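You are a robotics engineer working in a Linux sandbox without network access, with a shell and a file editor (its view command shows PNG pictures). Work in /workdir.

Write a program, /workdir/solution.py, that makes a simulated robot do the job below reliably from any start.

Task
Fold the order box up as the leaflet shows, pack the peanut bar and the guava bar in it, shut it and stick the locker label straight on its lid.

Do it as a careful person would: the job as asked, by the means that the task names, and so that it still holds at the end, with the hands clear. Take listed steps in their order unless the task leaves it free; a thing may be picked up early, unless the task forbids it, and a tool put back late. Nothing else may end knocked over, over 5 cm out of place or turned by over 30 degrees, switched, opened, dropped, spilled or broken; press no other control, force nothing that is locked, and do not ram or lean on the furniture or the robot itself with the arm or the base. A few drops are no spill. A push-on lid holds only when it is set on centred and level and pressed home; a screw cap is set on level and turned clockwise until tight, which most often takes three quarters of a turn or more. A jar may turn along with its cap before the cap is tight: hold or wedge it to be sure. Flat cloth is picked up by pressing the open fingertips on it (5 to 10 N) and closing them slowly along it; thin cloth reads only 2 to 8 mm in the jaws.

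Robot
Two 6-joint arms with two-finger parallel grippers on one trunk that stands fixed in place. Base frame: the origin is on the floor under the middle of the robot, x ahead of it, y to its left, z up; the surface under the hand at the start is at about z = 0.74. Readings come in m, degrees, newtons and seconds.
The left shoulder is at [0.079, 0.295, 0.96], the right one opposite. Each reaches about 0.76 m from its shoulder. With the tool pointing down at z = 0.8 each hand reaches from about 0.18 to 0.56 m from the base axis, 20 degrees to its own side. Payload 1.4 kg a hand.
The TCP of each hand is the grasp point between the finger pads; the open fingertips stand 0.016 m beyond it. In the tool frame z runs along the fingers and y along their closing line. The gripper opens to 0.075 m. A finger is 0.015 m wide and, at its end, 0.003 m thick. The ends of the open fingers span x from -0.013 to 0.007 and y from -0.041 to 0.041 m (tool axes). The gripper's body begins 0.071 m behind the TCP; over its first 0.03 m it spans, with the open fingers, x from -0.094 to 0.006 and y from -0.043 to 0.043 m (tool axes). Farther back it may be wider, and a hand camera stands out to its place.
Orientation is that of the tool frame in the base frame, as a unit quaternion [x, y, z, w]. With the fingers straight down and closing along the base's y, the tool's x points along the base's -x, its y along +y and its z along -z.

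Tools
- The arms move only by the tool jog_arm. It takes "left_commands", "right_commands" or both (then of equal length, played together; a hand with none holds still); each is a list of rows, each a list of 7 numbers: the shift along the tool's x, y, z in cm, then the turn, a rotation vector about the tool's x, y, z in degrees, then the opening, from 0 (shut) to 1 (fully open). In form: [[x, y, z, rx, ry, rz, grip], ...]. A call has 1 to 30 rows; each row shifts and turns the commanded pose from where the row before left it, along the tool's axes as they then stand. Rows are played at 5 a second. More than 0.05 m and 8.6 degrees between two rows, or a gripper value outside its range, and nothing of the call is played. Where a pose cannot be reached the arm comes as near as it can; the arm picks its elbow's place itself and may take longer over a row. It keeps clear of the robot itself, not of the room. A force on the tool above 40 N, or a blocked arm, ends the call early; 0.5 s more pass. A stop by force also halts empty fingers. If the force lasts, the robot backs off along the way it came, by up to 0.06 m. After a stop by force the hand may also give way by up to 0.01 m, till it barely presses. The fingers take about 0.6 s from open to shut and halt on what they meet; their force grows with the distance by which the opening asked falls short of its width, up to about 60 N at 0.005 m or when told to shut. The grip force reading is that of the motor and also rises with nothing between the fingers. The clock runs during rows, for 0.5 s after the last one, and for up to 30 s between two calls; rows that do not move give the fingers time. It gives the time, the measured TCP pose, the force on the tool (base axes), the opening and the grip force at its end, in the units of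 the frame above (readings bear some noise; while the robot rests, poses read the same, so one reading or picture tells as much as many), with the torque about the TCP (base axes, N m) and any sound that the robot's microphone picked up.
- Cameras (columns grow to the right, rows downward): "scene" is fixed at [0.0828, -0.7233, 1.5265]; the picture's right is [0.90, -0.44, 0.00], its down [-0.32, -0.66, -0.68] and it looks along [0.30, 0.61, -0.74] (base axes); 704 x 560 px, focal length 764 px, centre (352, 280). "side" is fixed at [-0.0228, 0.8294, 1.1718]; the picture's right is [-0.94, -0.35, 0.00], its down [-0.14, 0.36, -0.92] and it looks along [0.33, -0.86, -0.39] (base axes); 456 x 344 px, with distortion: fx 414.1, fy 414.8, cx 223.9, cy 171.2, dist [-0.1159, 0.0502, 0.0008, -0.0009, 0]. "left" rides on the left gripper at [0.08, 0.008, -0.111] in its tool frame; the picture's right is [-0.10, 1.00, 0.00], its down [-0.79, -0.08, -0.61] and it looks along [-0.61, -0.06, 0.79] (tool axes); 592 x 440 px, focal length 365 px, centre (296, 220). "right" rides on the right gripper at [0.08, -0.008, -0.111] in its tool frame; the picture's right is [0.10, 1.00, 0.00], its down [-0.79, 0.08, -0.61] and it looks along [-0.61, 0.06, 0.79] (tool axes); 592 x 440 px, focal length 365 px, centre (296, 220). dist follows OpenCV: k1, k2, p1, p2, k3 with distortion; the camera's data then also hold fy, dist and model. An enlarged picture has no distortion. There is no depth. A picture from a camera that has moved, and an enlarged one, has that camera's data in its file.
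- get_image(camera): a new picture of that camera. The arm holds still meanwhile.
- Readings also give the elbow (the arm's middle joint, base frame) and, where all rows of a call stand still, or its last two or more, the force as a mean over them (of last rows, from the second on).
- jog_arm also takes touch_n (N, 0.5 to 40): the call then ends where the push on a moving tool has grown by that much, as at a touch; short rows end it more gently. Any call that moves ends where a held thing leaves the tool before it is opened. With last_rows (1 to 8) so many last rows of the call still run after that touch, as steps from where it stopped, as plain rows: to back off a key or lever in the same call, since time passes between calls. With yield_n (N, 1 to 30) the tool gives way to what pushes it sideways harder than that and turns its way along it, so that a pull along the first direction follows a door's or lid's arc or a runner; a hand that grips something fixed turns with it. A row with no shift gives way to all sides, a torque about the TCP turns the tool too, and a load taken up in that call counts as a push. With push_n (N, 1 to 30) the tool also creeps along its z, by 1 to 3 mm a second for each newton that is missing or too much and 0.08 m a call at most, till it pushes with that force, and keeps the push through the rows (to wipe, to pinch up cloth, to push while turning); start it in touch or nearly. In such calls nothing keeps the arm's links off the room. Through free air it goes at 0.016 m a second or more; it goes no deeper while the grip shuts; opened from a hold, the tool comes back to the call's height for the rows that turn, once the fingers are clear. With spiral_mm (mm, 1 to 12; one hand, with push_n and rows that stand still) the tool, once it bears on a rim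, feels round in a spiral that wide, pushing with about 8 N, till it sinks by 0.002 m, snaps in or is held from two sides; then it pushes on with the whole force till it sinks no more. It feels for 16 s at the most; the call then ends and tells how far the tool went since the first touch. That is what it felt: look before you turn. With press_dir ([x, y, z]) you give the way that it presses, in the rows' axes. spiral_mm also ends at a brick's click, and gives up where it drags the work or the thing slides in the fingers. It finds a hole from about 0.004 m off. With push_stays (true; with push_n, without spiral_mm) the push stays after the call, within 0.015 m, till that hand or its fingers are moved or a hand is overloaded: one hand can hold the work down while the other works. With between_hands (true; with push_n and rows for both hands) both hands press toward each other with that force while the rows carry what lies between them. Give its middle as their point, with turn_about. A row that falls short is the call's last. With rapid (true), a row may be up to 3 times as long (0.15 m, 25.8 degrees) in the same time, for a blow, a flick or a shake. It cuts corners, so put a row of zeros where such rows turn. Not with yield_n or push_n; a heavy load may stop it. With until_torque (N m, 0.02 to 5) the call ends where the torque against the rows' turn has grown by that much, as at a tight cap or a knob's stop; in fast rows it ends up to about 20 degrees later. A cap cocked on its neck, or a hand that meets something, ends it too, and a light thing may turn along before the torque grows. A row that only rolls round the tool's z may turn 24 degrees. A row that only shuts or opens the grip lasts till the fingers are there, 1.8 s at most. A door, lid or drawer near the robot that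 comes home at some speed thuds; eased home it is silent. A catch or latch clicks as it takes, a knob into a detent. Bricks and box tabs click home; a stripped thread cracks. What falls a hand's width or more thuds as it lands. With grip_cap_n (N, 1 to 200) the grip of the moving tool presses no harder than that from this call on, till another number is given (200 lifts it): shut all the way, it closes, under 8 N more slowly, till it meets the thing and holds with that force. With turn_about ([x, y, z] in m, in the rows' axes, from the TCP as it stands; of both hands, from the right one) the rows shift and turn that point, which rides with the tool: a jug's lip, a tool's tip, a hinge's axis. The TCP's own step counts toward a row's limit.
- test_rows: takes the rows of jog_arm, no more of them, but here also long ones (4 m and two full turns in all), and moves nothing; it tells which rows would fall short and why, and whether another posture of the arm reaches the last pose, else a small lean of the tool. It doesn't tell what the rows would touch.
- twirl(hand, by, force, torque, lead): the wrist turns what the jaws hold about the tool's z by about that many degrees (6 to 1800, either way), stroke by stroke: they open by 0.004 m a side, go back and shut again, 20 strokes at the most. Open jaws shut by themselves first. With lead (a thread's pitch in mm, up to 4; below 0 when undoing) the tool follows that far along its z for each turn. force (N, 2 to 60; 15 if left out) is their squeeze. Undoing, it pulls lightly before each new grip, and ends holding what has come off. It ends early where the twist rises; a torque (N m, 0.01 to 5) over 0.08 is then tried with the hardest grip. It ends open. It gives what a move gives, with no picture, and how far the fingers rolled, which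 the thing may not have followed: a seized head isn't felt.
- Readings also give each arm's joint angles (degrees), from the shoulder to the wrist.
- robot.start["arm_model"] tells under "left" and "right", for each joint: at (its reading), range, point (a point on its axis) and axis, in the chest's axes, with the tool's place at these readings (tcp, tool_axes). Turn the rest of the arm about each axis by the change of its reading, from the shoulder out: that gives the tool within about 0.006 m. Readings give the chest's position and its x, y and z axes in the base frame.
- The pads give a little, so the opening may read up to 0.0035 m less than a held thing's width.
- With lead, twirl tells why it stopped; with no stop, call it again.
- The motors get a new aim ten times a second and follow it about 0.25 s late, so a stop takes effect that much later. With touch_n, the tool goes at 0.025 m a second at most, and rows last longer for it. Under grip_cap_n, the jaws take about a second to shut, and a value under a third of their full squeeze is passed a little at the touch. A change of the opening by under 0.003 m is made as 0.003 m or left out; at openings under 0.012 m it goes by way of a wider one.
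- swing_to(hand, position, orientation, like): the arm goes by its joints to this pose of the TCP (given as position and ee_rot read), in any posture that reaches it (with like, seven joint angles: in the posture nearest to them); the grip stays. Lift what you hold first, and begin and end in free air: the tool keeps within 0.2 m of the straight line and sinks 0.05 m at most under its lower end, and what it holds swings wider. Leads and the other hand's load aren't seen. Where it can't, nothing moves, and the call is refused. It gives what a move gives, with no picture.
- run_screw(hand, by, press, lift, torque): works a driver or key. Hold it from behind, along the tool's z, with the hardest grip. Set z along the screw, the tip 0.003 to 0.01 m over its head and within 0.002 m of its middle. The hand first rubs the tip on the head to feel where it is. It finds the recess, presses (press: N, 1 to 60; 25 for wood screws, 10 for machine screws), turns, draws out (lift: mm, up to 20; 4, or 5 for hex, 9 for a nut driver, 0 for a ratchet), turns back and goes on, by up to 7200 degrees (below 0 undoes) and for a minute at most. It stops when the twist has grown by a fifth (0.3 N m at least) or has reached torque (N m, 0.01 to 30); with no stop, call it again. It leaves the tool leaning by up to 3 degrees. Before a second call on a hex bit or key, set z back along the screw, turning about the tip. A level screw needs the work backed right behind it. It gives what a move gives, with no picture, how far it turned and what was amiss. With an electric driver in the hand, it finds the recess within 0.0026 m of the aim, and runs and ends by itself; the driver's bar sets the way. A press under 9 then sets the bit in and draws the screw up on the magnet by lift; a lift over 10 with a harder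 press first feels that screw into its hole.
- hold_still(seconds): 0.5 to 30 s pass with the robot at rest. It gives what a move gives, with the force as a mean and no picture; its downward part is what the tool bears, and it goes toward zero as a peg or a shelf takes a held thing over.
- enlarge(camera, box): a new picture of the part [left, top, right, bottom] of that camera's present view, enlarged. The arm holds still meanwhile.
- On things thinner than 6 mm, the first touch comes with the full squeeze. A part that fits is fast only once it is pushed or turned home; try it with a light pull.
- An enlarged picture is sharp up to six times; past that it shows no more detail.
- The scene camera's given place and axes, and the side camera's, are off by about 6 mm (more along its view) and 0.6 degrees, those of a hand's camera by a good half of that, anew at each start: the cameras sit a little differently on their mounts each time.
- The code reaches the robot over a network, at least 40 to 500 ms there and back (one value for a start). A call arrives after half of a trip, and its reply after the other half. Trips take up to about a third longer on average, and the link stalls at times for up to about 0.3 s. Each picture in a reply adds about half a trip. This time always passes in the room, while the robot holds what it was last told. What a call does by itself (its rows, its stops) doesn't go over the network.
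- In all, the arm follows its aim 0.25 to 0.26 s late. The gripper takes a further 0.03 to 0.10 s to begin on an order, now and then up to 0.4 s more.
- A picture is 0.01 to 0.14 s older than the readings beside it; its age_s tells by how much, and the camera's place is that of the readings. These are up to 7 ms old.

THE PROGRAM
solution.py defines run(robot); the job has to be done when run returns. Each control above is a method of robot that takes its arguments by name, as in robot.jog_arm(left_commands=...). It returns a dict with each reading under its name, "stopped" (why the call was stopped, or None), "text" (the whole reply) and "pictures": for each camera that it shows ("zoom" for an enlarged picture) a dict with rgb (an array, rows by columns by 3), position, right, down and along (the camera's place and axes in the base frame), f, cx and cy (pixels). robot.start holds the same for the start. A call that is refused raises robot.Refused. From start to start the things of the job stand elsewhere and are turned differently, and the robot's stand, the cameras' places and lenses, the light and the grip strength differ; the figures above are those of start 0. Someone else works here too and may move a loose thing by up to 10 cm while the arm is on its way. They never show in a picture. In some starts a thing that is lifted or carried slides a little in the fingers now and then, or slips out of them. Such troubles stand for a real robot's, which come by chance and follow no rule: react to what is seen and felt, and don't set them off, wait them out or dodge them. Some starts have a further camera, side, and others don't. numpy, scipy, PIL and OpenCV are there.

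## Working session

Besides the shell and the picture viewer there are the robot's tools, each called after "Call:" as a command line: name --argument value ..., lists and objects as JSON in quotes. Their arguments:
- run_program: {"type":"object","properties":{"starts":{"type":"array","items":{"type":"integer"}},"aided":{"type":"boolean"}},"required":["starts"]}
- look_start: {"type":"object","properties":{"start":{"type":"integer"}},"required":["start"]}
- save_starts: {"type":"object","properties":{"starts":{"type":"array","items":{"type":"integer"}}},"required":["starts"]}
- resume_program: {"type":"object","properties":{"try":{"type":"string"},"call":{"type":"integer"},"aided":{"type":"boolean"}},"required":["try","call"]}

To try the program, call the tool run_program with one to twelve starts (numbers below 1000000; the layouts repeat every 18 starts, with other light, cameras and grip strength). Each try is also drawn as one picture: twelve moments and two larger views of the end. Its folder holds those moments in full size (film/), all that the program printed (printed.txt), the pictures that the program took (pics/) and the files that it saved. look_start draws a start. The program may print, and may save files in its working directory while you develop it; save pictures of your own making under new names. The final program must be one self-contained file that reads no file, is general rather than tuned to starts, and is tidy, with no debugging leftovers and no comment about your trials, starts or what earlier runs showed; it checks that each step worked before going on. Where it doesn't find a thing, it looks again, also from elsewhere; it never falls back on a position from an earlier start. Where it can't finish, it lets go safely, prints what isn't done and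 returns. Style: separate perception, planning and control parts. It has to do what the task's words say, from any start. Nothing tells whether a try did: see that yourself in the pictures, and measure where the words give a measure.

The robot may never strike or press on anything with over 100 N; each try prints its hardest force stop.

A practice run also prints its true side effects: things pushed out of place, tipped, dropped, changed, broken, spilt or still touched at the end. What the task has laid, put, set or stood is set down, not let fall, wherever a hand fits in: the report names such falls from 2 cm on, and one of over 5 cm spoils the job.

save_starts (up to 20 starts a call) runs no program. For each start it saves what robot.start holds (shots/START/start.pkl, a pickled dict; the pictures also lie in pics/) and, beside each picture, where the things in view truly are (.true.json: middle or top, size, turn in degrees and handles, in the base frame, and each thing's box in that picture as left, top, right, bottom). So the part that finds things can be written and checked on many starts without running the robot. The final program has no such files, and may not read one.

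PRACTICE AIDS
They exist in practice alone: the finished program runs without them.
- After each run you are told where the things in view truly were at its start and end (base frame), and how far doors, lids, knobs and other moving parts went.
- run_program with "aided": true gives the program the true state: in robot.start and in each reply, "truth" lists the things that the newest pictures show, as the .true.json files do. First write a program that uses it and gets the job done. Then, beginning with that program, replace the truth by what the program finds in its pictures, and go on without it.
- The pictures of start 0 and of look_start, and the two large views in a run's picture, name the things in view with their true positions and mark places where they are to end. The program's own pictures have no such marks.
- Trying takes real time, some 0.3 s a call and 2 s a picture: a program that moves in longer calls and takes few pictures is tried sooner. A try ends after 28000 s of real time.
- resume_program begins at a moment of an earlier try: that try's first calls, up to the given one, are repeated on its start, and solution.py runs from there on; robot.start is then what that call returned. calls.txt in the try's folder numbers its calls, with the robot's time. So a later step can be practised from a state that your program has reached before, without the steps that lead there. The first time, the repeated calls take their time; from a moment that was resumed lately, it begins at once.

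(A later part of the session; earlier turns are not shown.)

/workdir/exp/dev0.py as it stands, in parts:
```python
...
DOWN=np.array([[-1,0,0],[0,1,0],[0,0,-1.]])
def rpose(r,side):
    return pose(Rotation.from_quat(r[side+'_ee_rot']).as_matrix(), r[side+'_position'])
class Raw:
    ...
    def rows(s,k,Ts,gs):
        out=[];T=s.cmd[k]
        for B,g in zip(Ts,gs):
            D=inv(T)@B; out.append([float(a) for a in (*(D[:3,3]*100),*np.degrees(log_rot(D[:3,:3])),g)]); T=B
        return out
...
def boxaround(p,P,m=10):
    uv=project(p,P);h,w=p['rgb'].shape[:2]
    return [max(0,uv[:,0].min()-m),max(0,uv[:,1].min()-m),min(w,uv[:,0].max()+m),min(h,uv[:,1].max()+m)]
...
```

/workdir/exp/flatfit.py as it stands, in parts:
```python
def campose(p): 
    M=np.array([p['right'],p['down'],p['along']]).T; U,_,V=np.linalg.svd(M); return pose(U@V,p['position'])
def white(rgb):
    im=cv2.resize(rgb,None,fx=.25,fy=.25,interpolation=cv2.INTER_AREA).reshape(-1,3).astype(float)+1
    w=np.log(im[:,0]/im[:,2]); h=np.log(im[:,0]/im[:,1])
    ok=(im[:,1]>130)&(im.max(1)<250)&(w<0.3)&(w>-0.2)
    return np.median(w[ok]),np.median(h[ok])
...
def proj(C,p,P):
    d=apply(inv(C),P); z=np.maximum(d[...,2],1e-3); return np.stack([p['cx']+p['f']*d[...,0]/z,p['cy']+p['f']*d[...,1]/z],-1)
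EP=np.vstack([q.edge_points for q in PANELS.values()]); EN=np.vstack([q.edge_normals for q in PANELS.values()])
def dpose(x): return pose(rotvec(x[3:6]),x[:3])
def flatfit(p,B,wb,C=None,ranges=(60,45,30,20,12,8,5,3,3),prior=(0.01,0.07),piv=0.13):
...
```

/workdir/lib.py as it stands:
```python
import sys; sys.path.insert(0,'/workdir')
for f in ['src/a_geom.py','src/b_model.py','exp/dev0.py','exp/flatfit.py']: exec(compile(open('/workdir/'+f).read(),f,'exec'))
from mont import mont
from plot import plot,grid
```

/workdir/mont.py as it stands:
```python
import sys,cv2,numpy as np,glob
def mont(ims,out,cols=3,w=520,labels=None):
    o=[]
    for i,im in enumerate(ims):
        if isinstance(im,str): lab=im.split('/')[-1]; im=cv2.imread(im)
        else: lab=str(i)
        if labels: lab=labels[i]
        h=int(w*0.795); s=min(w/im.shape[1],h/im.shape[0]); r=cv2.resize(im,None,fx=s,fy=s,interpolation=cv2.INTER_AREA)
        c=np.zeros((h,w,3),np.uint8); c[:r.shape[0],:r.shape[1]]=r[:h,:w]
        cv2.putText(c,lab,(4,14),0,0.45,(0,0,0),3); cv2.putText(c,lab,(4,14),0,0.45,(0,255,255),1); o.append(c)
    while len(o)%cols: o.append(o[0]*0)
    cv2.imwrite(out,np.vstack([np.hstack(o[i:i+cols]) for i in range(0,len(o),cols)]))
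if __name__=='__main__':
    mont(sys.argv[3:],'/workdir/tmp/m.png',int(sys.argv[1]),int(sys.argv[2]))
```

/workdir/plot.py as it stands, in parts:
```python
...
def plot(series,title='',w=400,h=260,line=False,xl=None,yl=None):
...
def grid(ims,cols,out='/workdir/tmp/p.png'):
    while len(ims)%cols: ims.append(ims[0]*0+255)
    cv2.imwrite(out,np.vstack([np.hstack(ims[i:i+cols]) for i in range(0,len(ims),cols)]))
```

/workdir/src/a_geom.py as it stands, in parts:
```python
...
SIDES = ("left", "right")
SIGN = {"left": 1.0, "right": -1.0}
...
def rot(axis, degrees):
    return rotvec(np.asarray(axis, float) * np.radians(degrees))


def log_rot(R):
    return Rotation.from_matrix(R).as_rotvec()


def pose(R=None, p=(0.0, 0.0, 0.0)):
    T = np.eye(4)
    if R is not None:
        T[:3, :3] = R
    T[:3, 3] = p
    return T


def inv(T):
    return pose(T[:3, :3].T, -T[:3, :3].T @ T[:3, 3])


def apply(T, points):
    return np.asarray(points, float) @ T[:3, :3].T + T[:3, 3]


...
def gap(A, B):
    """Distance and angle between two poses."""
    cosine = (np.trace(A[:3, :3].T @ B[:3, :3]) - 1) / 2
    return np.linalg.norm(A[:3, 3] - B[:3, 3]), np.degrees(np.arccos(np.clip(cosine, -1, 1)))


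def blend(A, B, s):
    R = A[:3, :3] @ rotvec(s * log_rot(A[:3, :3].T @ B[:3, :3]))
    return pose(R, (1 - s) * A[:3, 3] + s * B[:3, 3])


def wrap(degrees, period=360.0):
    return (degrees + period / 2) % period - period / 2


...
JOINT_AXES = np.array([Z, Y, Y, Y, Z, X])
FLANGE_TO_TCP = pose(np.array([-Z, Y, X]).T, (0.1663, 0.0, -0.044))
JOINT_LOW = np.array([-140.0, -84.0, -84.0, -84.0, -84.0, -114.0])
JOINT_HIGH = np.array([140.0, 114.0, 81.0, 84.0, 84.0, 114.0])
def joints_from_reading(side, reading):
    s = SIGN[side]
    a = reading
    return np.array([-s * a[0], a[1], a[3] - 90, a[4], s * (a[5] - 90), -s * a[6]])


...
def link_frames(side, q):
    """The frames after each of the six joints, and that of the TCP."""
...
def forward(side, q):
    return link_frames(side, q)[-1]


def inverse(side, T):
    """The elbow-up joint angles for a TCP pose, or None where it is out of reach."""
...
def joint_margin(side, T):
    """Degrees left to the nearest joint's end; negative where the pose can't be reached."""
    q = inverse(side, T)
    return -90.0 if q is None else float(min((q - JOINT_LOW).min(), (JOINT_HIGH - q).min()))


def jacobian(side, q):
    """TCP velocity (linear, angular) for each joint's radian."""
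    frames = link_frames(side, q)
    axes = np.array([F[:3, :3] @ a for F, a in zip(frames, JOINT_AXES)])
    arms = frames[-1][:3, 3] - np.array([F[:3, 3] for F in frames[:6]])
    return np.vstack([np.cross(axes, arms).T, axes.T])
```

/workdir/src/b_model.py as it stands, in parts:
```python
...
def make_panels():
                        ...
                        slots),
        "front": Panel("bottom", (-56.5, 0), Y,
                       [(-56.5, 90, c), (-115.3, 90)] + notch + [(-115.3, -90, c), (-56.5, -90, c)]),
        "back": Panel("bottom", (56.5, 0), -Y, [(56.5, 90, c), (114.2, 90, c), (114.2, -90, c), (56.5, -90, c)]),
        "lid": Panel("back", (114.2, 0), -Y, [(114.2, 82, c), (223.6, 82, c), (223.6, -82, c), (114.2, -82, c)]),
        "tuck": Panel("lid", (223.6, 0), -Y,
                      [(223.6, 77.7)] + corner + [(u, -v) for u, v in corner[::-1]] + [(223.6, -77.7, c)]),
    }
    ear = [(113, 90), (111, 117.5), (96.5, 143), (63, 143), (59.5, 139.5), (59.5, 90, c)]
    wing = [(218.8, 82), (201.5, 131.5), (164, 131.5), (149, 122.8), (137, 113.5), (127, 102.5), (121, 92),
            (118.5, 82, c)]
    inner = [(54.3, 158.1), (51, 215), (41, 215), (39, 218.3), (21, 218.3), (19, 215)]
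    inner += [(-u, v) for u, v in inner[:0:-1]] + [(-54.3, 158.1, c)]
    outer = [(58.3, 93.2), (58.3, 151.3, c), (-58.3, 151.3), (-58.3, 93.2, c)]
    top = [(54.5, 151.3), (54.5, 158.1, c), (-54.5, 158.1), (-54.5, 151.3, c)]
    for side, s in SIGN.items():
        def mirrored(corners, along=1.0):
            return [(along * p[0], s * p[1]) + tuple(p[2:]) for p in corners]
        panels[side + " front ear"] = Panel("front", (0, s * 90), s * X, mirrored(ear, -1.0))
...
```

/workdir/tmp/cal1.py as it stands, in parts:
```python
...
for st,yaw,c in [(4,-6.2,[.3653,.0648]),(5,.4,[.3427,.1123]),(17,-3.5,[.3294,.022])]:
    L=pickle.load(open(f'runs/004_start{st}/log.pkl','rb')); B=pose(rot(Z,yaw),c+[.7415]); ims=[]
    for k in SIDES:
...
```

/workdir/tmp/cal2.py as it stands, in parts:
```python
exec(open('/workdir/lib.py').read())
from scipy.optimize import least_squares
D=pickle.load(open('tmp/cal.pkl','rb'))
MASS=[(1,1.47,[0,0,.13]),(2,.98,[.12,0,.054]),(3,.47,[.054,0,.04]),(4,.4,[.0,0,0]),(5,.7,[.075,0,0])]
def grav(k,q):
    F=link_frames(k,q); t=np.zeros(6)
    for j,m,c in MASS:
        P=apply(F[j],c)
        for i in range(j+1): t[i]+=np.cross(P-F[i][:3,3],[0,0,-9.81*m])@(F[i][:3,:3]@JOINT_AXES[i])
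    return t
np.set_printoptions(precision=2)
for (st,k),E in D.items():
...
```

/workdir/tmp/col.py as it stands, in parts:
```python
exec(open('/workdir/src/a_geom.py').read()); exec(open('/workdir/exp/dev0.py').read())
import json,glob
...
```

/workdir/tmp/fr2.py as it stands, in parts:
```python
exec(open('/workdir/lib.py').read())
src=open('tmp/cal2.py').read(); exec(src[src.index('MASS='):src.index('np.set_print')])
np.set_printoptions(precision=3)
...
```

View /workdir/tmp/p.png

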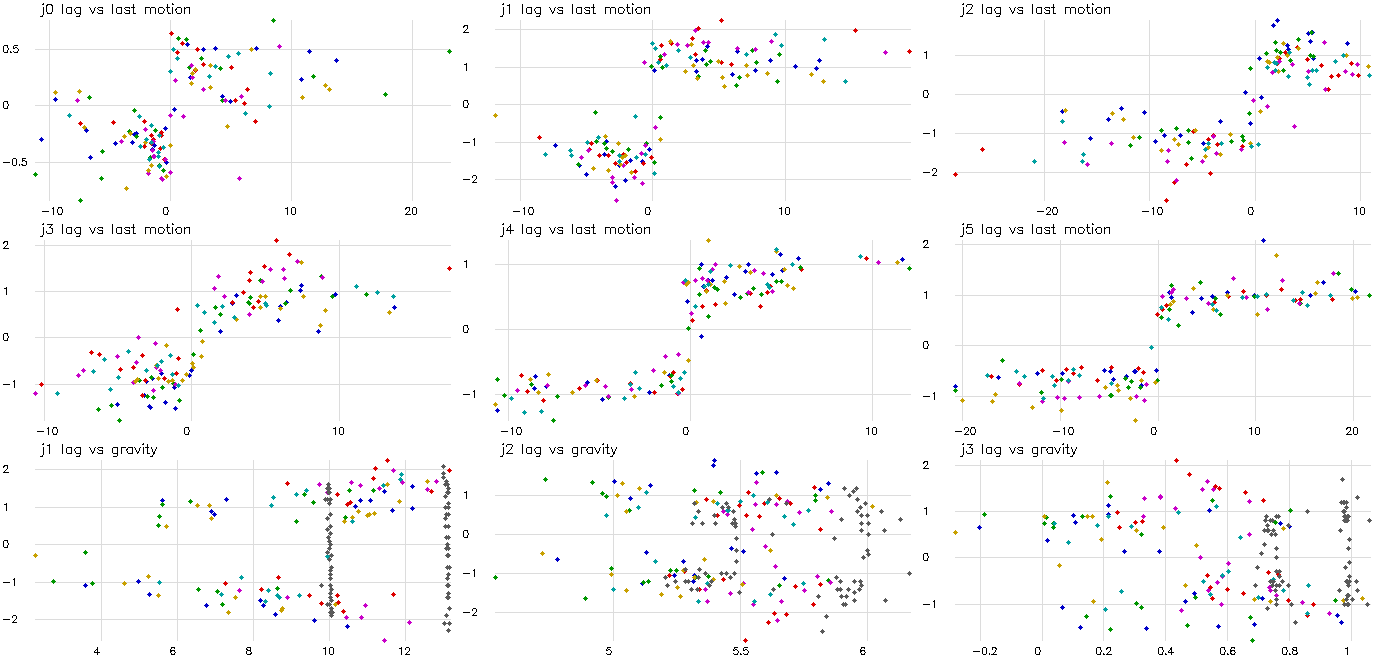

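```bash
cd /workdir && cat > tmp/cal3.py <<'EOF'
exec(open('/workdir/lib.py').read())
from scipy.optimize import least_squares
D=pickle.load(open('tmp/cal.pkl','rb'))
src=open('tmp/cal2.py').read(); exec(src[src.index('MASS='):src.index('np.set_print')])
np.set_printoptions(precision=2)
out={}; acc=[]
for (st,k),E in D.items():
    for e in E: e['g']=grav(k,e['q'])
    def cam(x,e):
        q=e['q']+x[:6]+x[12:18]*e['g']+x[18:24]*np.tanh(e['g']/0.05)+x[24:30]*np.tanh((e['qc']-e['q'])/.3)
        return e['B']@pose(rot(Z,x[33]),x[30:33]/1e3)@inv(e['B'])@forward(k,q)@e['M']@dpose(np.r_[x[6:9]/1e3,np.radians(x[9:12])])
    def res(x):
        return np.concatenate([((proj(cam(x,e),dict(e['p'],f=365+x[34],cx=296+x[35],cy=220+x[35]),e['f']['P'])-e['f']['t'])*e['f']['n']).sum(1)[::2] for e in E]+[x/np.r_[[3]*6,[5]*3,[.4]*3,[.2]*18,.3,.3,.1,.05,5,.01]])
    s=least_squares(res,np.zeros(36),loss='soft_l1'); x=s.x
    print(st,k,'df',x[34],'cam',x[6:12],'sag',x[13:17],'dir',x[24:30])
    L=pickle.load(open(f'runs/004_start{st}/log.pkl','rb'))
    G=np.array([e['pic']['rgb'] for e in L['log'] if e['tag']=='pic' and e['cam']==k])
    out[st,k]=dict(M=E[0]['M']@dpose(np.r_[x[6:9]/1e3,np.radians(x[9:12])]),M0=E[0]['M'],med=np.median(G,0).astype(np.uint8),p=E[0]['p'])
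    for e in E:
        f=e['f']; d=np.linalg.norm(f['P']-f['C'][:3,3],axis=1)
        N=(EN@e['B'][:3,:3].T)[f['good']]; sc=((proj(f['C'],e['p'],f['P']+N*1e-3)-proj(f['C'],e['p'],f['P']))*f['n']).sum(1)
        acc+=list(zip(np.where(f['good'])[0],-f['r']/sc,f['strip']>0.01))
pickle.dump(out,open('tmp/mounts.pkl','wb'))
acc=np.array(acc)
print('bias strip',np.median(acc[acc[:,2]>0,1]),'far',np.median(acc[acc[:,2]==0,1]))
for i in range(len(EP)):
    v=acc[acc[:,0]==i,1]
    if len(v)>5 and abs(np.median(v))>0.4 and EP[i,1]>=0: print(np.round(EP[i,:2]*1e3,1),'%.2f'%np.median(v),end='; ')
mont([np.ascontiguousarray(cv2.resize((255*(o['med'][140:,:,::-1]/255)**0.6).astype(np.uint8),None,fx=1.4,fy=1.4)) for o in [out[5,'left'],out[5,'right']]],'tmp/m.png',2,820)
im=cv2.imread('tmp/m.png'); cv2.imwrite('tmp/m.png',im[:420])
EOF
python3 tmp/cal3.py
```

```text
4 left df -0.19899429449601563 cam [-0.1  -1.32 -1.56 -0.38  0.06  0.08] sag [ 0.06 -0.03  0.35 -0.47] dir [-0.16 -0.15 -0.05 -0.06 -0.06 -0.06]
4 right df 1.361566729263201 cam [ 2.73 -2.33 -3.53  0.18 -0.31 -0.22] sag [0.02 0.24 0.18 0.02] dir [-0.21 -0.04 -0.08 -0.1  -0.1  -0.09]
5 left df -0.023492355536997384 cam [-0.78  0.84 -1.8  -0.27 -0.04  0.03] sag [ 0.05 -0.    0.39 -0.05] dir [-0.14 -0.02 -0.02 -0.04 -0.05 -0.13]
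5 right df 0.0807651581091797 cam [ 3.03  1.33 -1.93 -0.52 -0.29 -0.29] sag [ 0.03  0.39  0.12 -1.18] dir [-0.23 -0.07 -0.02 -0.07 -0.11 -0.07]
17 left df -0.23878686219812773 cam [ 1.48  3.84 -2.13  0.25 -0.02 -0.01] sag [ 0.04 -0.02  0.48  0.48] dir [-0.15 -0.12 -0.05 -0.06 -0.01 -0.11]
17 right df 0.18503919566594695 cam [ 2.71  2.47 10.97 -0.32 -0.18 -0.18] sag [ 0.08  0.06  0.4  -0.06] dir [-0.2  -0.08 -0.03 -0.03 -0.08 -0.04]
bias strip -0.015618501682201063 far -0.0029556749434296817
[24. 89.] -0.44; [18.  86.8] 1.05; [-112.7    9.8] -0.46; [-108.1    7.2] -0.44; [-105.5    2.6] -0.50; [-110.   119.3] 0.45; [-107.9  123. ] 0.43; [-105.8  126.6] 0.44; [-101.7  133.9] 0.47; [-61.2 141.2] -0.76; [ 61.2 141.2] -0.81; [132. 108.] 0.87; [128.7 104.3] 0.92; [126.  100.7] 0.89; [124.   97.2] 1.29; [122.   93.8] 1.04; [120.4  89.5] 0.90; [58.3 95.3] -1.13; [ 58.3 136.8] -0.51; [-58.3  95.3] -1.05; [ 54.5 154.7] -0.53; [ 54.2 160.1] -0.42; 
```

View /workdir/tmp/m.png

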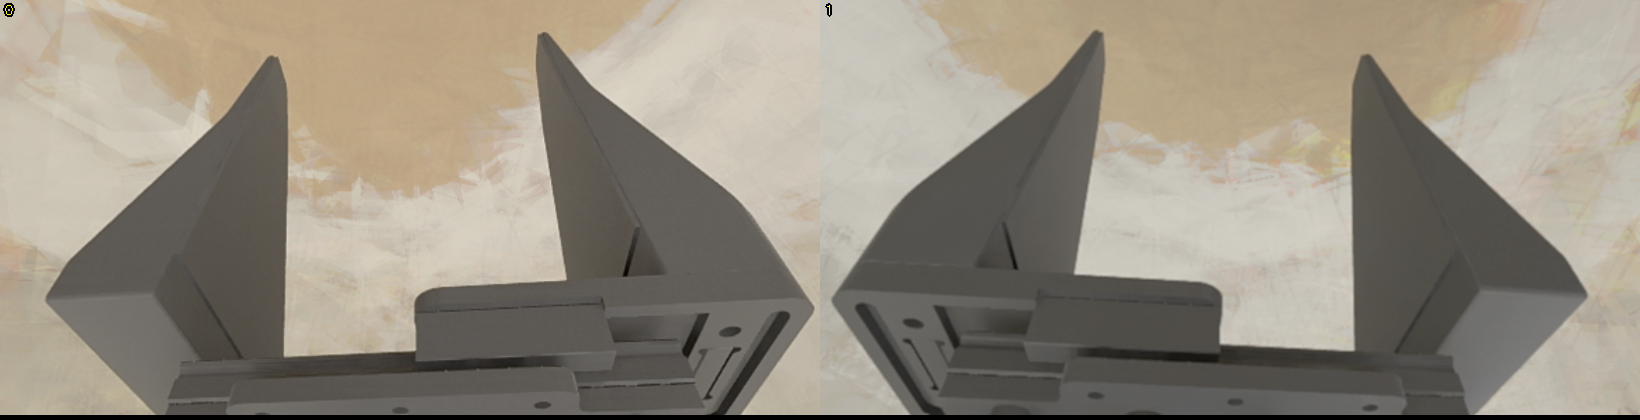

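```bash
cd /workdir && cat > tmp/fing.py <<'EOF'
exec(open('/workdir/lib.py').read())
O=pickle.load(open('tmp/mounts.pkl','rb'))
A=[];Bq=[];S={}
for key,o in O.items():
    g=o['med'][...,0].astype(np.float32); up=4
    G=cv2.resize(g,None,fx=up,fy=up,interpolation=cv2.INTER_LINEAR)
    lo=cv2.erode(G,np.ones((21,21))); hi=cv2.dilate(G,np.ones((21,21)))
    m=np.where(hi-lo>50,G<(lo+hi)/2,G<105).astype(np.uint8); m[:int(150*up)]=0; m[318*up:]=0
    cs=sorted(cv2.findContours(m,cv2.RETR_EXTERNAL,cv2.CHAIN_APPROX_NONE)[0],key=len)[-2:]
    for c in cs:
        c=(c[:,0]+.5)/up-.5; c=c[c[:,1]<316]; s=1 if c[:,0].mean()>296 else -1
        rays=np.c_[(c-[296,220])/365,np.ones(len(c))]@o['M'][:3,:3].T; c0=o['M'][:3,3]
        tip=c[c[:,1].argmin()]
        mid=np.array([c[abs(c[:,1]-y)<.3,0][[c[abs(c[:,1]-y)<.3,0].argmin(),c[abs(c[:,1]-y)<.3,0].argmax()]].mean() for y in c[:,1]])
        inner=(c[:,0]-mid)*s<0
        P=c0+rays*((s*.0375-c0[1])/rays[:,1])[:,None]; Q=c0+rays*((.004-c0[0])/rays[:,0])[:,None]
        A.append((P[inner][::6,2]*1e3,P[inner][::6,0]*1e3)); Bq.append((Q[~inner|(c[:,1]<tip[1]+8)][::3,2]*1e3,s*Q[~inner|(c[:,1]<tip[1]+8)][::3,1]*1e3))
        top=c[c[:,1]<tip[1]+1.5]; S[key+(s,)]=(np.array([top[:,0].mean(),tip[1]]),o['M'])
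for (a,b) in [(1,-1)]:
    for key in O:
        r=[]
        for s in (1,-1):
            uv,M=S[key+(s,)]; ray=M[:3,:3]@np.r_[(uv-[296,220])/365,1]; r.append(np.round((M[:3,3]+ray*(.013-M[2,3])/ray[2])*1e3,1))
        print(key,r)
grid([plot(A,'inner x vs z',700,420),plot(Bq,'outer y vs z (x=4)',700,420)],2)
EOF
python3 tmp/fing.py
```

```text
(4, 'left') [array([ 8. , 38.8, 13. ]), array([  8.2, -38.8,  13. ])]
(4, 'right') [array([ 7. , 41.7, 13. ]), array([  6.9, -37. ,  13. ])]
(5, 'left') [array([ 7.2, 38. , 13. ]), array([  7.3, -39.4,  13. ])]
(5, 'right') [array([ 7.4, 40.3, 13. ]), array([  7.5, -37.2,  13. ])]
(17, 'left') [array([ 7.5, 39.8, 13. ]), array([  7.5, -37.2,  13. ])]
(17, 'right') [array([ 6.9, 39.7, 13. ]), array([  5.9, -38.6,  13. ])]
```

View /workdir/tmp/p.png

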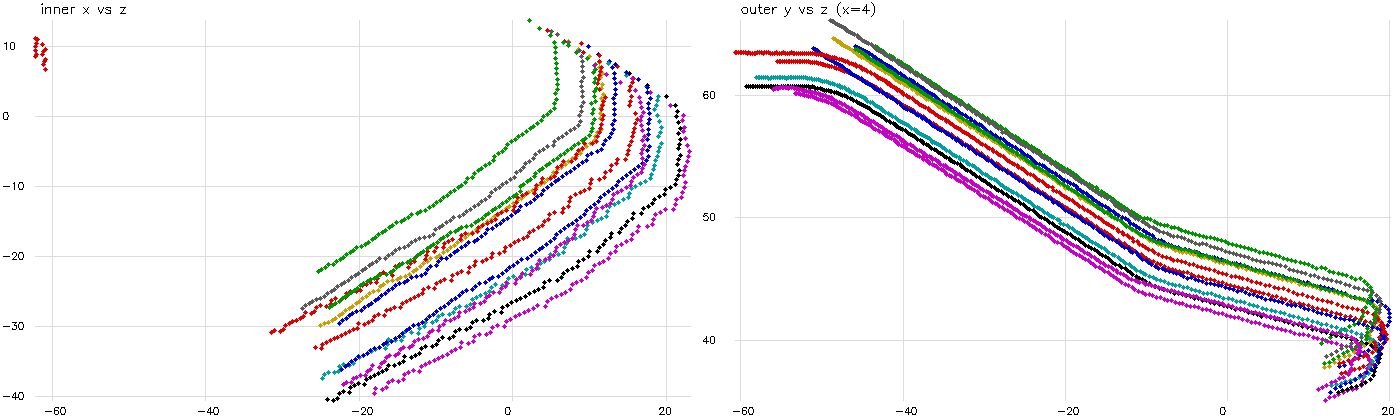

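```bash
cd /workdir
python3 - <<'EOF'
import re
s=open('/workdir/src/b_model.py').read()
s=s.replace("(137, 113.5), (127, 102.5), (121, 92),\n            (118.5, 82, c)]","(137, 113.8), (126.2, 103), (120, 92.4),\n            (118, 82, c)]").replace("(111, 117.5), (96.5, 143), (63, 143), (59.5, 139.5)","(111.1, 118.2), (96.9, 143), (64, 143), (59.5, 138.4)")
open('/workdir/src/b_model.py','w').write(s)
s=open('/workdir/src/a_geom.py').read()
s=s.replace('''JOINT_LOW =''','''TCP_TO_TIP = pose(p=(0.0, 0.0, 0.0145))
LINK_MASSES = [(1, 1.47, (0, 0, 0.13)), (2, 0.98, (0.12, 0, 0.054)), (3, 0.47, (0.054, 0, 0.04)),
               (4, 0.4, (0, 0, 0)), (5, 0.7, (0.075, 0, 0))]
JOINT_LOW =''')
s+='''

def gravity_torque(side, q):
    frames, torque = link_frames(side, q), np.zeros(6)
    axes = np.array([F[:3, :3] @ a for F, a in zip(frames, JOINT_AXES)])
    origins = np.array([F[:3, 3] for F in frames[:6]])
    for link, mass, centre in LINK_MASSES:
        arms = apply(frames[link], centre) - origins[:link + 1]
        torque[:link + 1] += 9.81 * mass * (arms[:, 0] * axes[:link + 1, 1] - arms[:, 1] * axes[:link + 1, 0])
    return torque
'''
open('/workdir/src/a_geom.py','w').write(s)
EOF
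cat > exp/ctl0.py <<'EOF'
TIP_TO_TCP=inv(TCP_TO_TIP)
STIFFNESS=np.array([80.,80,80,10,10,10])
class ArmModel:
    """x: 6 offsets, 6 mount (mm, deg), 6 sag, 6 play"""
    MEAN=np.r_[np.zeros(12),0,.05,.1,.35,0,0,-.18,-.08,-.04,-.06,-.07,-.09]
    SPREAD=np.r_[.7,1.5,1.5,3,3,3,3,3,6,.35,.35,.35,.01,.03,.15,.2,.3,.01,[.04]*6]
    def __init__(s,side,mount): s.side=side; s.x=s.MEAN.copy(); s.mount0=mount
    def error(s,q,slip,x=None,g=None):
        x=s.x if x is None else x
        return x[:6]+x[12:18]*(gravity_torque(s.side,q) if g is None else g)+x[18:24]*slip
    def mount(s,x=None):
        x=s.x if x is None else x
        return s.mount0@dpose(np.r_[x[6:9]/1e3,np.radians(x[9:12])])
def fingertips(rgb):
    g=cv2.GaussianBlur(rgb[...,0].astype(np.float32),(0,0),.6); up=4
    G=cv2.resize(g,None,fx=up,fy=up,interpolation=cv2.INTER_LINEAR)
    lo=cv2.erode(G,np.ones((21,21))); hi=cv2.dilate(G,np.ones((21,21)))
    m=np.where(hi-lo>40,G<(lo+hi)/2,G<100).astype(np.uint8); m[:int(130*up)]=0; m[260*up:]=0
    cs=sorted(cv2.findContours(m,cv2.RETR_EXTERNAL,cv2.CHAIN_APPROX_NONE)[0],key=cv2.contourArea)[-2:]; o=[]
    for c in cs:
        c=(c[:,0]+.5)/up-.5; y=c[:,1].min(); o.append([c[c[:,1]<y+1.5,0].mean(),y])
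    return np.array(sorted(o))
class Arm:
    def __init__(s,side,r,model):
        s.side=side; s.model=model; s.slip=np.zeros(6); s.load=np.zeros(6); s.push=np.zeros(3)
        s.read(r); s.cmd=rpose(r,side); s.grip=min(1,r[side+'_opening']/.075); s.aim=s.tip; s.q_aim=s.q.copy()
    def read(s,r):
        q=joints_from_reading(s.side,r[s.side+'_joint angles']); J=jacobian(s.side,q)[:3]
        s.q=q+np.degrees(J.T@np.linalg.solve(J@J.T+1e-2*np.eye(3)*.2,np.array(r[s.side+'_position'])-forward(s.side,q)[:3,3]))
        s.opening=r[s.side+'_opening']; s.F=np.array(r[s.side+'_force'])
    @property
    def tip(s): return forward(s.side,s.q+s.model.error(s.q,s.slip))@TCP_TO_TIP
    def band(s,q):
        g=gravity_torque(s.side,q); return np.array([.42,.5+.12*abs(g[1]),1.1,.85,.8,.75])
    BIAS=np.array([0,0,-.2,0,0,.1])
    def joints_for(s,T):
        q=inverse(s.side,T@TIP_TO_TCP)
        if q is None: raise RuntimeError(f'{s.side} unreachable {T[:3,3]}')
        q=q-s.model.error(q,s.slip*0)
        if min((q-JOINT_LOW).min(),(JOINT_HIGH-q).min())<0: print('LIMIT',s.side,np.round(q))
        return q
    def step(s,T,push):
        q=s.joints_for(T); f=s.band(q)
        s.slip=np.clip(s.slip+(q-s.q_aim)/0.15,-1,1); s.q_aim=q; s.aim=T; s.push=push
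        s.q_cmd=q+(f-s.model.x[18:24])*s.slip+s.BIAS+s.load+np.degrees(jacobian(s.side,q).T@np.r_[push,np.cross(T[:3,2]*.0145,push)]/STIFFNESS)
        return forward(s.side,s.q_cmd)
    def wrench(s):
        lag=inverse(s.side,s.cmd)-s.q-s.band(s.q)*s.slip-s.BIAS
        J=jacobian(s.side,s.q)[:3].T*(np.degrees(1)/STIFFNESS)[:,None]
        return np.linalg.lstsq(J,lag,rcond=None)[0]
class Bot:
    def __init__(s,robot):
        s.r=robot; r=s.last=robot.start; s.n=0; s.log=[]; s.truth={}
        s.arm={k:Arm(k,r,ArmModel(k,inv(rpose(r,k))@campose(r['pictures'][k]))) for k in SIDES}
        s.wb={k:white(p['rgb']) for k,p in r['pictures'].items()}; s.fixed={k:p for k,p in r['pictures'].items() if k not in SIDES}; s.note(r)
    def note(s,r):
        for t in r.get('truth') or []: s.truth[t['name']]=dict(t,n=s.n)
    def call(s,name,**kw):
        r=getattr(s.r,name)(**kw); s.n+=1; s.note(r)
        if 'left_position' in r:
            s.last=r
            for a in s.arm.values(): a.read(r)
            for l in r['text'].split('\n'):
                if not l.startswith(('t:','left_','right_','chest','left joints','right joints','stops so')): print('  >>',s.n,l)
        return r
    def play(s,paths,grip=None,push=None,**kw):
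        n=max(len(p) for p in paths.values()); rows={k:[] for k in paths}
        g0={k:s.arm[k].grip for k in paths}; p0={k:s.arm[k].push for k in paths}
        for i in range(n):
            t=(i+1)/n; C={k:s.arm[k].step(P[min(i,len(P)-1)],p0[k]+t*(np.array((push or {}).get(k,p0[k]))-p0[k])) for k,P in paths.items()}
            m=max(int(max(d/.048,a/8.3))+1 for d,a in [gap(s.arm[k].cmd,C[k]) for k in paths])
            for k in paths:
                a=s.arm[k]; A=a.cmd; G=(grip or {}).get(k,g0[k]); a.grip=float(np.clip(g0[k]+t*(G-g0[k]) if np.isscalar(G) else G[min(i,len(G)-1)],0,1))
                for j in range(m):
                    B=blend(A,C[k],(j+1)/m); D=inv(a.cmd)@B; a.cmd=B
                    rows[k].append([float(v) for v in (*(D[:3,3]*100),*np.degrees(log_rot(D[:3,:3])),a.grip)])
        n=len(next(iter(rows.values())))
        for i in range(0,n,30):
            r=s.call('jog_arm',**{k+'_commands':v[i:i+30] for k,v in rows.items()},**kw)
            if r['stopped']:
                for k in paths:
                    a=s.arm[k]; a.cmd=rpose(r,k); a.slip*=0; a.load*=0; a.push=np.zeros(3); a.aim=a.tip; a.q_aim=a.q.copy()
                break
        return r
    def go(s,step=.02,deg=6,grip=None,push=None,n=1,kw={},**tg):
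        tg={k:(v if isinstance(v,list) else [v]) for k,v in tg.items()}; m=max(len(v) for v in tg.values()); paths={k:[] for k in tg}
        cur={k:s.arm[k].aim for k in tg}
        for i in range(m):
            nx={k:v[min(i,len(v)-1)] for k,v in tg.items()}
            c=max([n]+[int(np.ceil(max(d/step,a/deg))) for d,a in [gap(cur[k],nx[k]) for k in tg]])
            for k in tg: paths[k]+=[blend(cur[k],nx[k],(j+1)/c) for j in range(c)]
            cur=nx
        return s.play(paths,grip,push,**kw)
    def settle(s,*sides,tol=.001,tries=4,free=True):
        for i in range(tries):
            todo=[k for k in sides if gap(s.arm[k].tip,s.arm[k].aim)[0]>tol]
            if not todo: break
            for k in todo:
                a=s.arm[k]; e=a.q_aim-a.q-a.model.x[18:24]*a.slip; big=abs(e)>np.array([.06,.06,.08,.12,.15,.3])
                same=np.sign(e)==np.sign(a.slip)
                a.load=a.load+np.where(big&same&(abs(a.slip)>.9),e,0)
                a.slip=np.where(big,np.sign(e),a.slip)
            s.play({k:[s.arm[k].aim]*2 for k in todo})
    def unload(s,*sides):
        for k in sides: s.arm[k].load=np.zeros(6)
    def pic(s,cam,box=None,tag=''):
        r=s.call('get_image',camera=cam) if box is None else s.call('enlarge',camera=cam,box=[int(b) for b in box])
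        p=dict(next(iter(r['pictures'].values()))); p.update(cam=cam,n=s.n,tag=tag,truth=dict(s.truth),arms={k:dict(q=a.q.copy(),slip=a.slip.copy(),tip=a.tip,opening=a.opening) for k,a in s.arm.items()})
        s.log.append(p); return p
    def zoom(s,P,cam='scene',r=.12,tag=''):
        P=np.array(P)+r*np.array([[1,0,0],[-1,0,0],[0,1,0],[0,-1,0],[0,0,1],[0,0,-.5]])
        return s.pic(cam,boxaround(s.fixed[cam],P,0),tag)
    def box(s):
        T=s.truth; b=T['order box']; a=b['yaw']+90; c=np.array(b['centre']); A=[];Bq=[]
        for n,p in (('left outer wall',(0,.0932)),('right outer wall',(0,-.0932)),('front wall',(-.0565,0)),('back wall',(.0565,0))):
            t=T.get('order box '+n)
            if t and t['n']==b['n']: A.append(p); Bq.append(t['pivot'][:2])
        A=np.array(A+[(0,0)]);Bq=np.array(Bq+[c[:2]])
        if len(A)>3:
            a0,b0=A-A.mean(0),Bq-Bq.mean(0); a2=np.degrees(np.arctan2((a0[:,0]*b0[:,1]-a0[:,1]*b0[:,0]).sum(),(a0*b0).sum())); a+=np.clip(wrap(a2-a),-.5,.5)
        R=rot(Z,a); return pose(R,[*(Bq-A@R[:2,:2].T).mean(0),.7415])
    TN={'front':'front wall','back':'back wall','lid':'lid','tuck':'tuck flap'}
    for _k in SIDES: TN.update({_k+' front ear':_k+' front ear',_k+' back ear':_k+' back ear',_k+' wing':_k+' lid wing',_k+' outer':_k+' outer wall',_k+' top':_k+' wall top',_k+' inner':_k+' inner wall'})
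    def angles(s): return {k:s.truth['order box '+v]['now'] for k,v in s.TN.items() if 'order box '+v in s.truth}
    def show(s,tag='',*sides):
        b=s.truth['order box']; ab=lambda k:''.join(w[0] for w in k.split()) if ' ' in k else k
        t=f"{s.n} {tag} box {b['centre']} {b['yaw']+90:.0f} t{b['tilt']} "+' '.join(f"{ab(k)}={v:.0f}"+('' if s.truth['order box '+s.TN[k]]['n']==s.n else '?') for k,v in s.angles().items() if abs(v)>=1)
        Bx=s.box()
        for k in sides:
            a=s.arm[k]; t+=f" | {k[0]} {np.round(apply(inv(Bx),a.tip[:3,3])*1e3+[0,0,1.5],1)} e{np.round((a.tip[:3,3]-a.aim[:3,3])*1e3,1)} w{np.round(a.wrench(),1)}"+(f" o{a.opening*1e3:.1f}" if a.opening>.0005 else '')
        print(re.sub(r'\s+',' ',t))
    def checkpoint(s,name):
        d={k:v for k,v in s.__dict__.items() if k not in('r','log')}
        pickle.dump(dict(d,arm={k:dict(a.__dict__,model=a.model.__dict__) for k,a in s.arm.items()}),open(f'ck_{name}.pkl','wb')); print('CHECKPOINT',name,os.path.basename(os.getcwd()),s.n)
    @classmethod
    def restore(c,robot,run,name):
        d=pickle.load(open(f'/workdir/runs/{run}/ck_{name}.pkl','rb')); s=c.__new__(c); s.__dict__.update(d); s.r=robot; s.log=[]; s.arm={}
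        for k,v in d['arm'].items():
            a=Arm.__new__(Arm); a.__dict__.update(v); a.model=ArmModel.__new__(ArmModel); a.model.__dict__.update(v['model']); s.arm[k]=a
        return s
    def save(s): pickle.dump(s.log,open('log.pkl','wb'))
import re
from scipy.optimize import least_squares
def tool(yaw=0,pitch=0,roll=0):
    """yaw: heading of tool -x (away from camera); pitch>0: fingers point forward along the heading; roll>0: fingers point to the heading's left"""
    return rot(Z,yaw)@rot(Y,-pitch)@rot(X,roll)@DOWN
def calibrate(b):
    B=b.box(); obs={k:[] for k in SIDES}
    for (yaw,pitch,roll,u,v,h) in [(-20,-10,0,0,.13,.17),(-70,-15,0,0,.12,.12),(-95,10,-20,.02,.13,.06),(-50,20,0,.05,.14,.05),(10,0,-35,.06,.11,.05),(30,-15,-20,.05,.09,.10),(-30,-20,-10,-.03,.11,.06)]:
        tg={k:pose(tool(SIGN[k]*yaw,pitch,SIGN[k]*roll),apply(B,[u,SIGN[k]*v,h])) for k in SIDES}
        tg={k:T for k,T in tg.items() if joint_margin(k,T@TIP_TO_TCP)>3}
        if not tg: continue
        b.go(**tg)
        for k in tg:
            p=b.pic(k); obs[k].append((p,flatfit(p,B,b.wb[k])))
    for k in SIDES:
        m=b.arm[k].model; tips=fingertips(np.median([p['rgb'] for p,f in obs[k]],0)); O=[(p,f,gravity_torque(k,p['arms'][k]['q'])) for p,f in obs[k] if f['inl']>50 and np.median(abs(f['r']))<.3]
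        def res(x):
            o=[(x-m.MEAN)/m.SPREAD,(proj(m.mount(x),O[0][0],np.array([[.0068,-.0388,.0135],[.0068,.0388,.0135]]))-tips).ravel()/.5]
            for p,f,g in O:
                a=p['arms'][k]; C=forward(k,a['q']+m.error(a['q'],a['slip'],x,g))@m.mount(x)
                o.append(((proj(C,p,f['P'])-f['t'])*f['n']).sum(1)[abs(f['r'])<1]/3)
            return np.concatenate(o)
        s=least_squares(res,m.x); m.x=s.x; print(k,len(obs[k]),len(O),np.round(s.x[:12],1),'px %.2f'%(3*np.median(abs(s.fun))),np.round(s.fun[24:28]/2,1))
        a=b.arm[k]; a.aim=a.tip; a.q_aim=a.q.copy()
EOF
cat > exp/e4.py <<'EOF'
def run(robot):
    b=Bot(robot); calibrate(b); B=b.box()
    b.go(**{k:pose(tool(-SIGN[k]*40,10),apply(B,[0,SIGN[k]*.15,.08])) for k in SIDES},grip={k:0 for k in SIDES})
    b.pic('scene'); b.checkpoint('cal')
    for k in SIDES:
      s=SIGN[k]
      for Rm,u,v in [(tool(-s*40,0),0,.15),(tool(-s*40,25),0.03,.12),(tool(0,0,-s*35),-0.02,.13)]:
        b.unload(k); b.go(**{k:pose(Rm,apply(B,[u,s*v,.03]))}); b.show('go',k)
        b.go(**{k:pose(Rm,apply(B,[u,s*v,.01]))},step=.005); b.show('slow',k); b.settle(k); b.show('settled',k)
        b.go(**{k:pose(Rm,apply(B,[u,s*v,.0015]))},step=.003); b.show('down',k)
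        b.go(**{k:b.arm[k].aim},push={k:[0,0,-4]},n=3); b.show('4N',k)
        b.go(**{k:b.arm[k].aim},push={k:[0,0,-15]},n=3); b.show('15N',k); print(b.arm[k].F)
        b.go(**{k:b.arm[k].aim},push={k:[0,0,0]},n=2); b.go(**{k:pose(Rm,apply(B,[u,s*v,.04]))})
    b.save()
EOF
cat > bx.sh <<'EOF'
#!/bin/bash
/workdir/build.sh src/a_geom.py src/b_model.py exp/dev0.py exp/flatfit.py exp/ctl0.py "$@"
EOF
chmod +x bx.sh; ./bx.sh exp/e4.py
```

```text
(no output)
```

Call:
run_program --starts '[17]' --aided true

```text
start 17: the program ran to its end; ended at 106 s after 83 calls; force stops 1, the hardest at 40 N; side effects: none; picture: runs/006_start17/film.png
truly, at the start (base frame, m): order box middle [0.329, 0.022, 0.741], turned -93.0 degrees; peanut bar middle [0.217, 0.393, 0.748], turned 100.0 degrees; order box inside top [0.333, 0.022, 0.743], turned -93.0 degrees; guava bar middle [0.435, 0.34, 0.748], turned 19.0 degrees; locker label middle [0.405, -0.236, 0.815], turned -94.0 degrees; order box right front ear middle [0.238, -0.088, 0.741], turned to -0.0 degrees (shut 90.0, open 0.0); order box front wall middle [0.244, 0.027, 0.741], turned to 0.0 degrees (shut 90.0, open 0.0); order box right outer wall middle [0.322, -0.1, 0.741], turned to -0.0 degrees (shut 90.0, open 0.0); order box right wall top middle [0.32, -0.133, 0.741], turned to 0.0 degrees (shut 90.0, open 0.0); order box left inner wall middle [0.341, 0.208, 0.741], turned to 0.0 degrees (shut 90.0, open 0.0); order box right inner wall middle [0.318, -0.164, 0.741], turned to 0.0 degrees (shut 90.0, open 0.0); order box left wall top middle [0.339, 0.177, 0.741], turned to 0.0 degrees (shut 90.0, open 0.0); order box right back ear middle [0.406, -0.098, 0.741], turned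 to 0.0 degrees (shut 90.0, open 0.0); order box back wall middle [0.415, 0.017, 0.741], turned to -0.0 degrees (shut 90.0, open 0.0); order box left outer wall middle [0.337, 0.144, 0.741], turned to -0.0 degrees (shut 90.0, open 0.0); order box left front ear middle [0.252, 0.142, 0.741], turned to -0.0 degrees (shut 90.0, open 0.0)
truly, at the end (base frame, m): order box middle [0.337, 0.025, 0.742], turned -89.0 degrees; peanut bar middle [0.217, 0.393, 0.748], turned 100.0 degrees; order box inside top [0.341, 0.025, 0.743], turned -89.0 degrees; guava bar middle [0.435, 0.34, 0.748], turned 19.0 degrees; locker label middle [0.405, -0.236, 0.815], turned -94.0 degrees; order box right wall top middle [0.339, -0.13, 0.742], turned to 0.5 degrees (shut 90.0, open 0.0); order box right outer wall middle [0.338, -0.098, 0.742], turned to -0.0 degrees (shut 90.0, open 0.0); order box right inner wall middle [0.339, -0.162, 0.742], turned to -0.0 degrees (shut 90.0, open 0.0); order box right front ear middle [0.254, -0.091, 0.742], turned to 0.0 degrees (shut 90.0, open 0.0); order box left wall top middle [0.335, 0.18, 0.742], turned to 0.2 degrees (shut 90.0, open 0.0); order box left outer wall middle [0.336, 0.147, 0.742], turned to -0.0 degrees (shut 90.0, open 0.0); order box left inner wall middle [0.335, 0.211, 0.742], turned to -0.0 degrees (shut 90.0, open 0.0); order box left front ear middle [0.252, 0.139, 0.742], turned to 0.0 degrees (shut 90.0, open 0.0); order box right back ear middle [0.422, -0.089, 0.742], turned to 0.0 degrees (shut 90.0, open 0.0); order box left back ear middle [0.42, 0.14, 0.742], turned to 0.0 degrees (shut 90.0, open 0.0); order box front wall middle [0.252, 0.024, 0.742], turned to 0.0 degrees (shut 90.0, open 0.0)
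truly, parts that move: order box right front ear turns from 90 (shut) to 0 (open) degrees: -0 at the start, -0 to -0 on the way, 0 at the end; order box front wall turns from 90 (shut) to 0 (open) degrees: 0 at the start, 0 to 0 on the way, 0 at the end; order box right outer wall turns from 90 (shut) to 0 (open) degrees: -0 at the start, -0.1 to -0 on the way, -0 at the end; order box right wall top turns from 90 (shut) to 0 (open) degrees: 0 at the start, 0 to 0.5 on the way, 0.5 at the end; order box left inner wall turns from 90 (shut) to 0 (open) degrees: 0 at the start, 0 to 0 on the way, -0 at the end; order box right inner wall turns from 90 (shut) to 0 (open) degrees: 0 at the start, 0 to 0 on the way, -0 at the end; order box left wall top turns from 90 (shut) to 0 (open) degrees: 0 at the start, 0 to 0.4 on the way, 0.2 at the end; order box right back ear turns from 90 (shut) to 0 (open) degrees: 0 at the start, 0 to 0 on the way, 0 at the end
 of reach, approached as far as the arm can: row 2 (row 2: the arm would meet the robot's body; short by 0.01 m and 3.0 degrees)
51 settled box [0.332, 0.015, 0.742] -4 t0 | l [-31. 142.8 42. ] e[-5.6 6.7 30.5] w[-24.9 5.9 -14.6]
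52 down box [0.332, 0.015, 0.742] -4 t0 | l [-35.2 144. 11.7] e[-9.6 8.3 8.7] w[-23.7 10.7 -6.4]
53 4N box [0.332, 0.015, 0.742] -4 t0 | l [-39.2 146.4 4.4] e[-13.5 11. 1.4] w[-23.3 12.8 -6.1]
54 15N box [0.324, 0.018, 0.741] -3 t0 | l [-40.1 148.5 2.3] e[-25.4 15.4 -0.7] w[-22.5 15.4 -11.4]
[-0.8  0.2 10.3]
57 go box [0.325, 0.016, 0.742] -2 t0 | r [ -3.4 -135.9 60.1] e[-4.9 7.9 28.6] w[ 0.3 -5.3 -12.4]
58 slow box [0.325, 0.016, 0.742] -2 t0 | r [ -3.4 -131.1 40.6] e[-4.7 12.6 29.1] w[ 0.3 -6. -12.6]
  >> 59 stopped in row 2 (right hand): the force on the tool passed its limit at 40 N (the readings are from after the stop); the commanded pose is now the measured one
59 settled box [0.325, 0.016, 0.742] -2 t0 | r [ -18.7 -131.1 9.9] e[0. 0. 0.] w[-0.1 -0.2 -0.3]
60 down box [0.328, 0.014, 0.742] -1 t0 | r [ -12. -137.9 7.8] e[-7.4 4.2 4.8] w[ 1.3 -1.3 -3.1]
61 4N box [0.328, 0.014, 0.742] -1 t0 | r [ -12.7 -137.6 7.6] e[-7.2 4.2 4.6] w[ 1.1 -1.1 -7. ]
62 15N box [0.328, 0.014, 0.742] -1 t0 | r [ -12.4 -138. 6.8] e[-7. 3.9 3.8] w[ 0.9 -0.9 -17.5]
[-5.1 -1.6 24.1]
65 go box [0.328, 0.013, 0.742] -1 t0 | r [ 19. -117.3 28.7] e[-6.9 -4.7 -2.8] w[ 0.8 0.8 -0.3]
66 slow box [0.328, 0.013, 0.741] -1 t0 | r [ 22.8 -113.9 11.7] e[-3. -1.4 0.2] w[ 0.2 0.2 -0.9]
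67 settled box [0.331, 0.016, 0.741] 0 t0 | r [ 21.6 -114.6 10.8] e[-0.1 0.5 -0.7] w[ 0.1 0.3 -1.3]
68 down box [0.331, 0.016, 0.742] 0 t0 | r [ 23.6 -113.9 11.1] e[2. 1.2 8.1] w[ 2.5 1.9 -10.1]
69 4N box [0.331, 0.016, 0.742] 0 t0 | r [ 23.3 -114.1 10.9] e[1.7 1. 7.9] w[ 2.2 1.5 -13.5]
70 15N box [0.331, 0.016, 0.742] 0 t0 | r [ 19.5 -116.8 6.3] e[-2.1 -1.7 3.3] w[ 1.3 0.9 -21.5]
[-3.8  0.2 27.8]
73 go box [0.331, 0.016, 0.742] 0 t0 | r [ -31.1 -126.4 26.3] e[-2.2 -3.9 -5.2] w[ 0. -0.5 2.9]
74 slow box [0.332, 0.018, 0.742] -1 t0 | r [ -31.7 -124.7 12.3] e[-2.9 -0.1 0.8] w[-0.1 -0.8 0.3]
78 settled box [0.337, 0.021, 0.742] 0 t0 | r [ -30.4 -126.3 12.6] e[4.7 1.4 1.1] w[-0.1 0.6 -2.1]
79 down box [0.337, 0.025, 0.742] 1 t0 | r [ -30.8 -126.9 10.7] e[5.9 4.9 7.7] w[-0.2 2.1 -5.6]
80 4N box [0.337, 0.026, 0.742] 1 t0 | r [ -30.5 -127.8 10.1] e[6.2 4.2 7.1] w[-0.2 1.8 -9.5]
81 15N box [0.337, 0.026, 0.742] 1 t0 | r [ -30.3 -128.7 8.8] e[6.4 3.3 5.8] w[ -0.2 1. -19.9]
[-2.5 -2.9 26.2]
```

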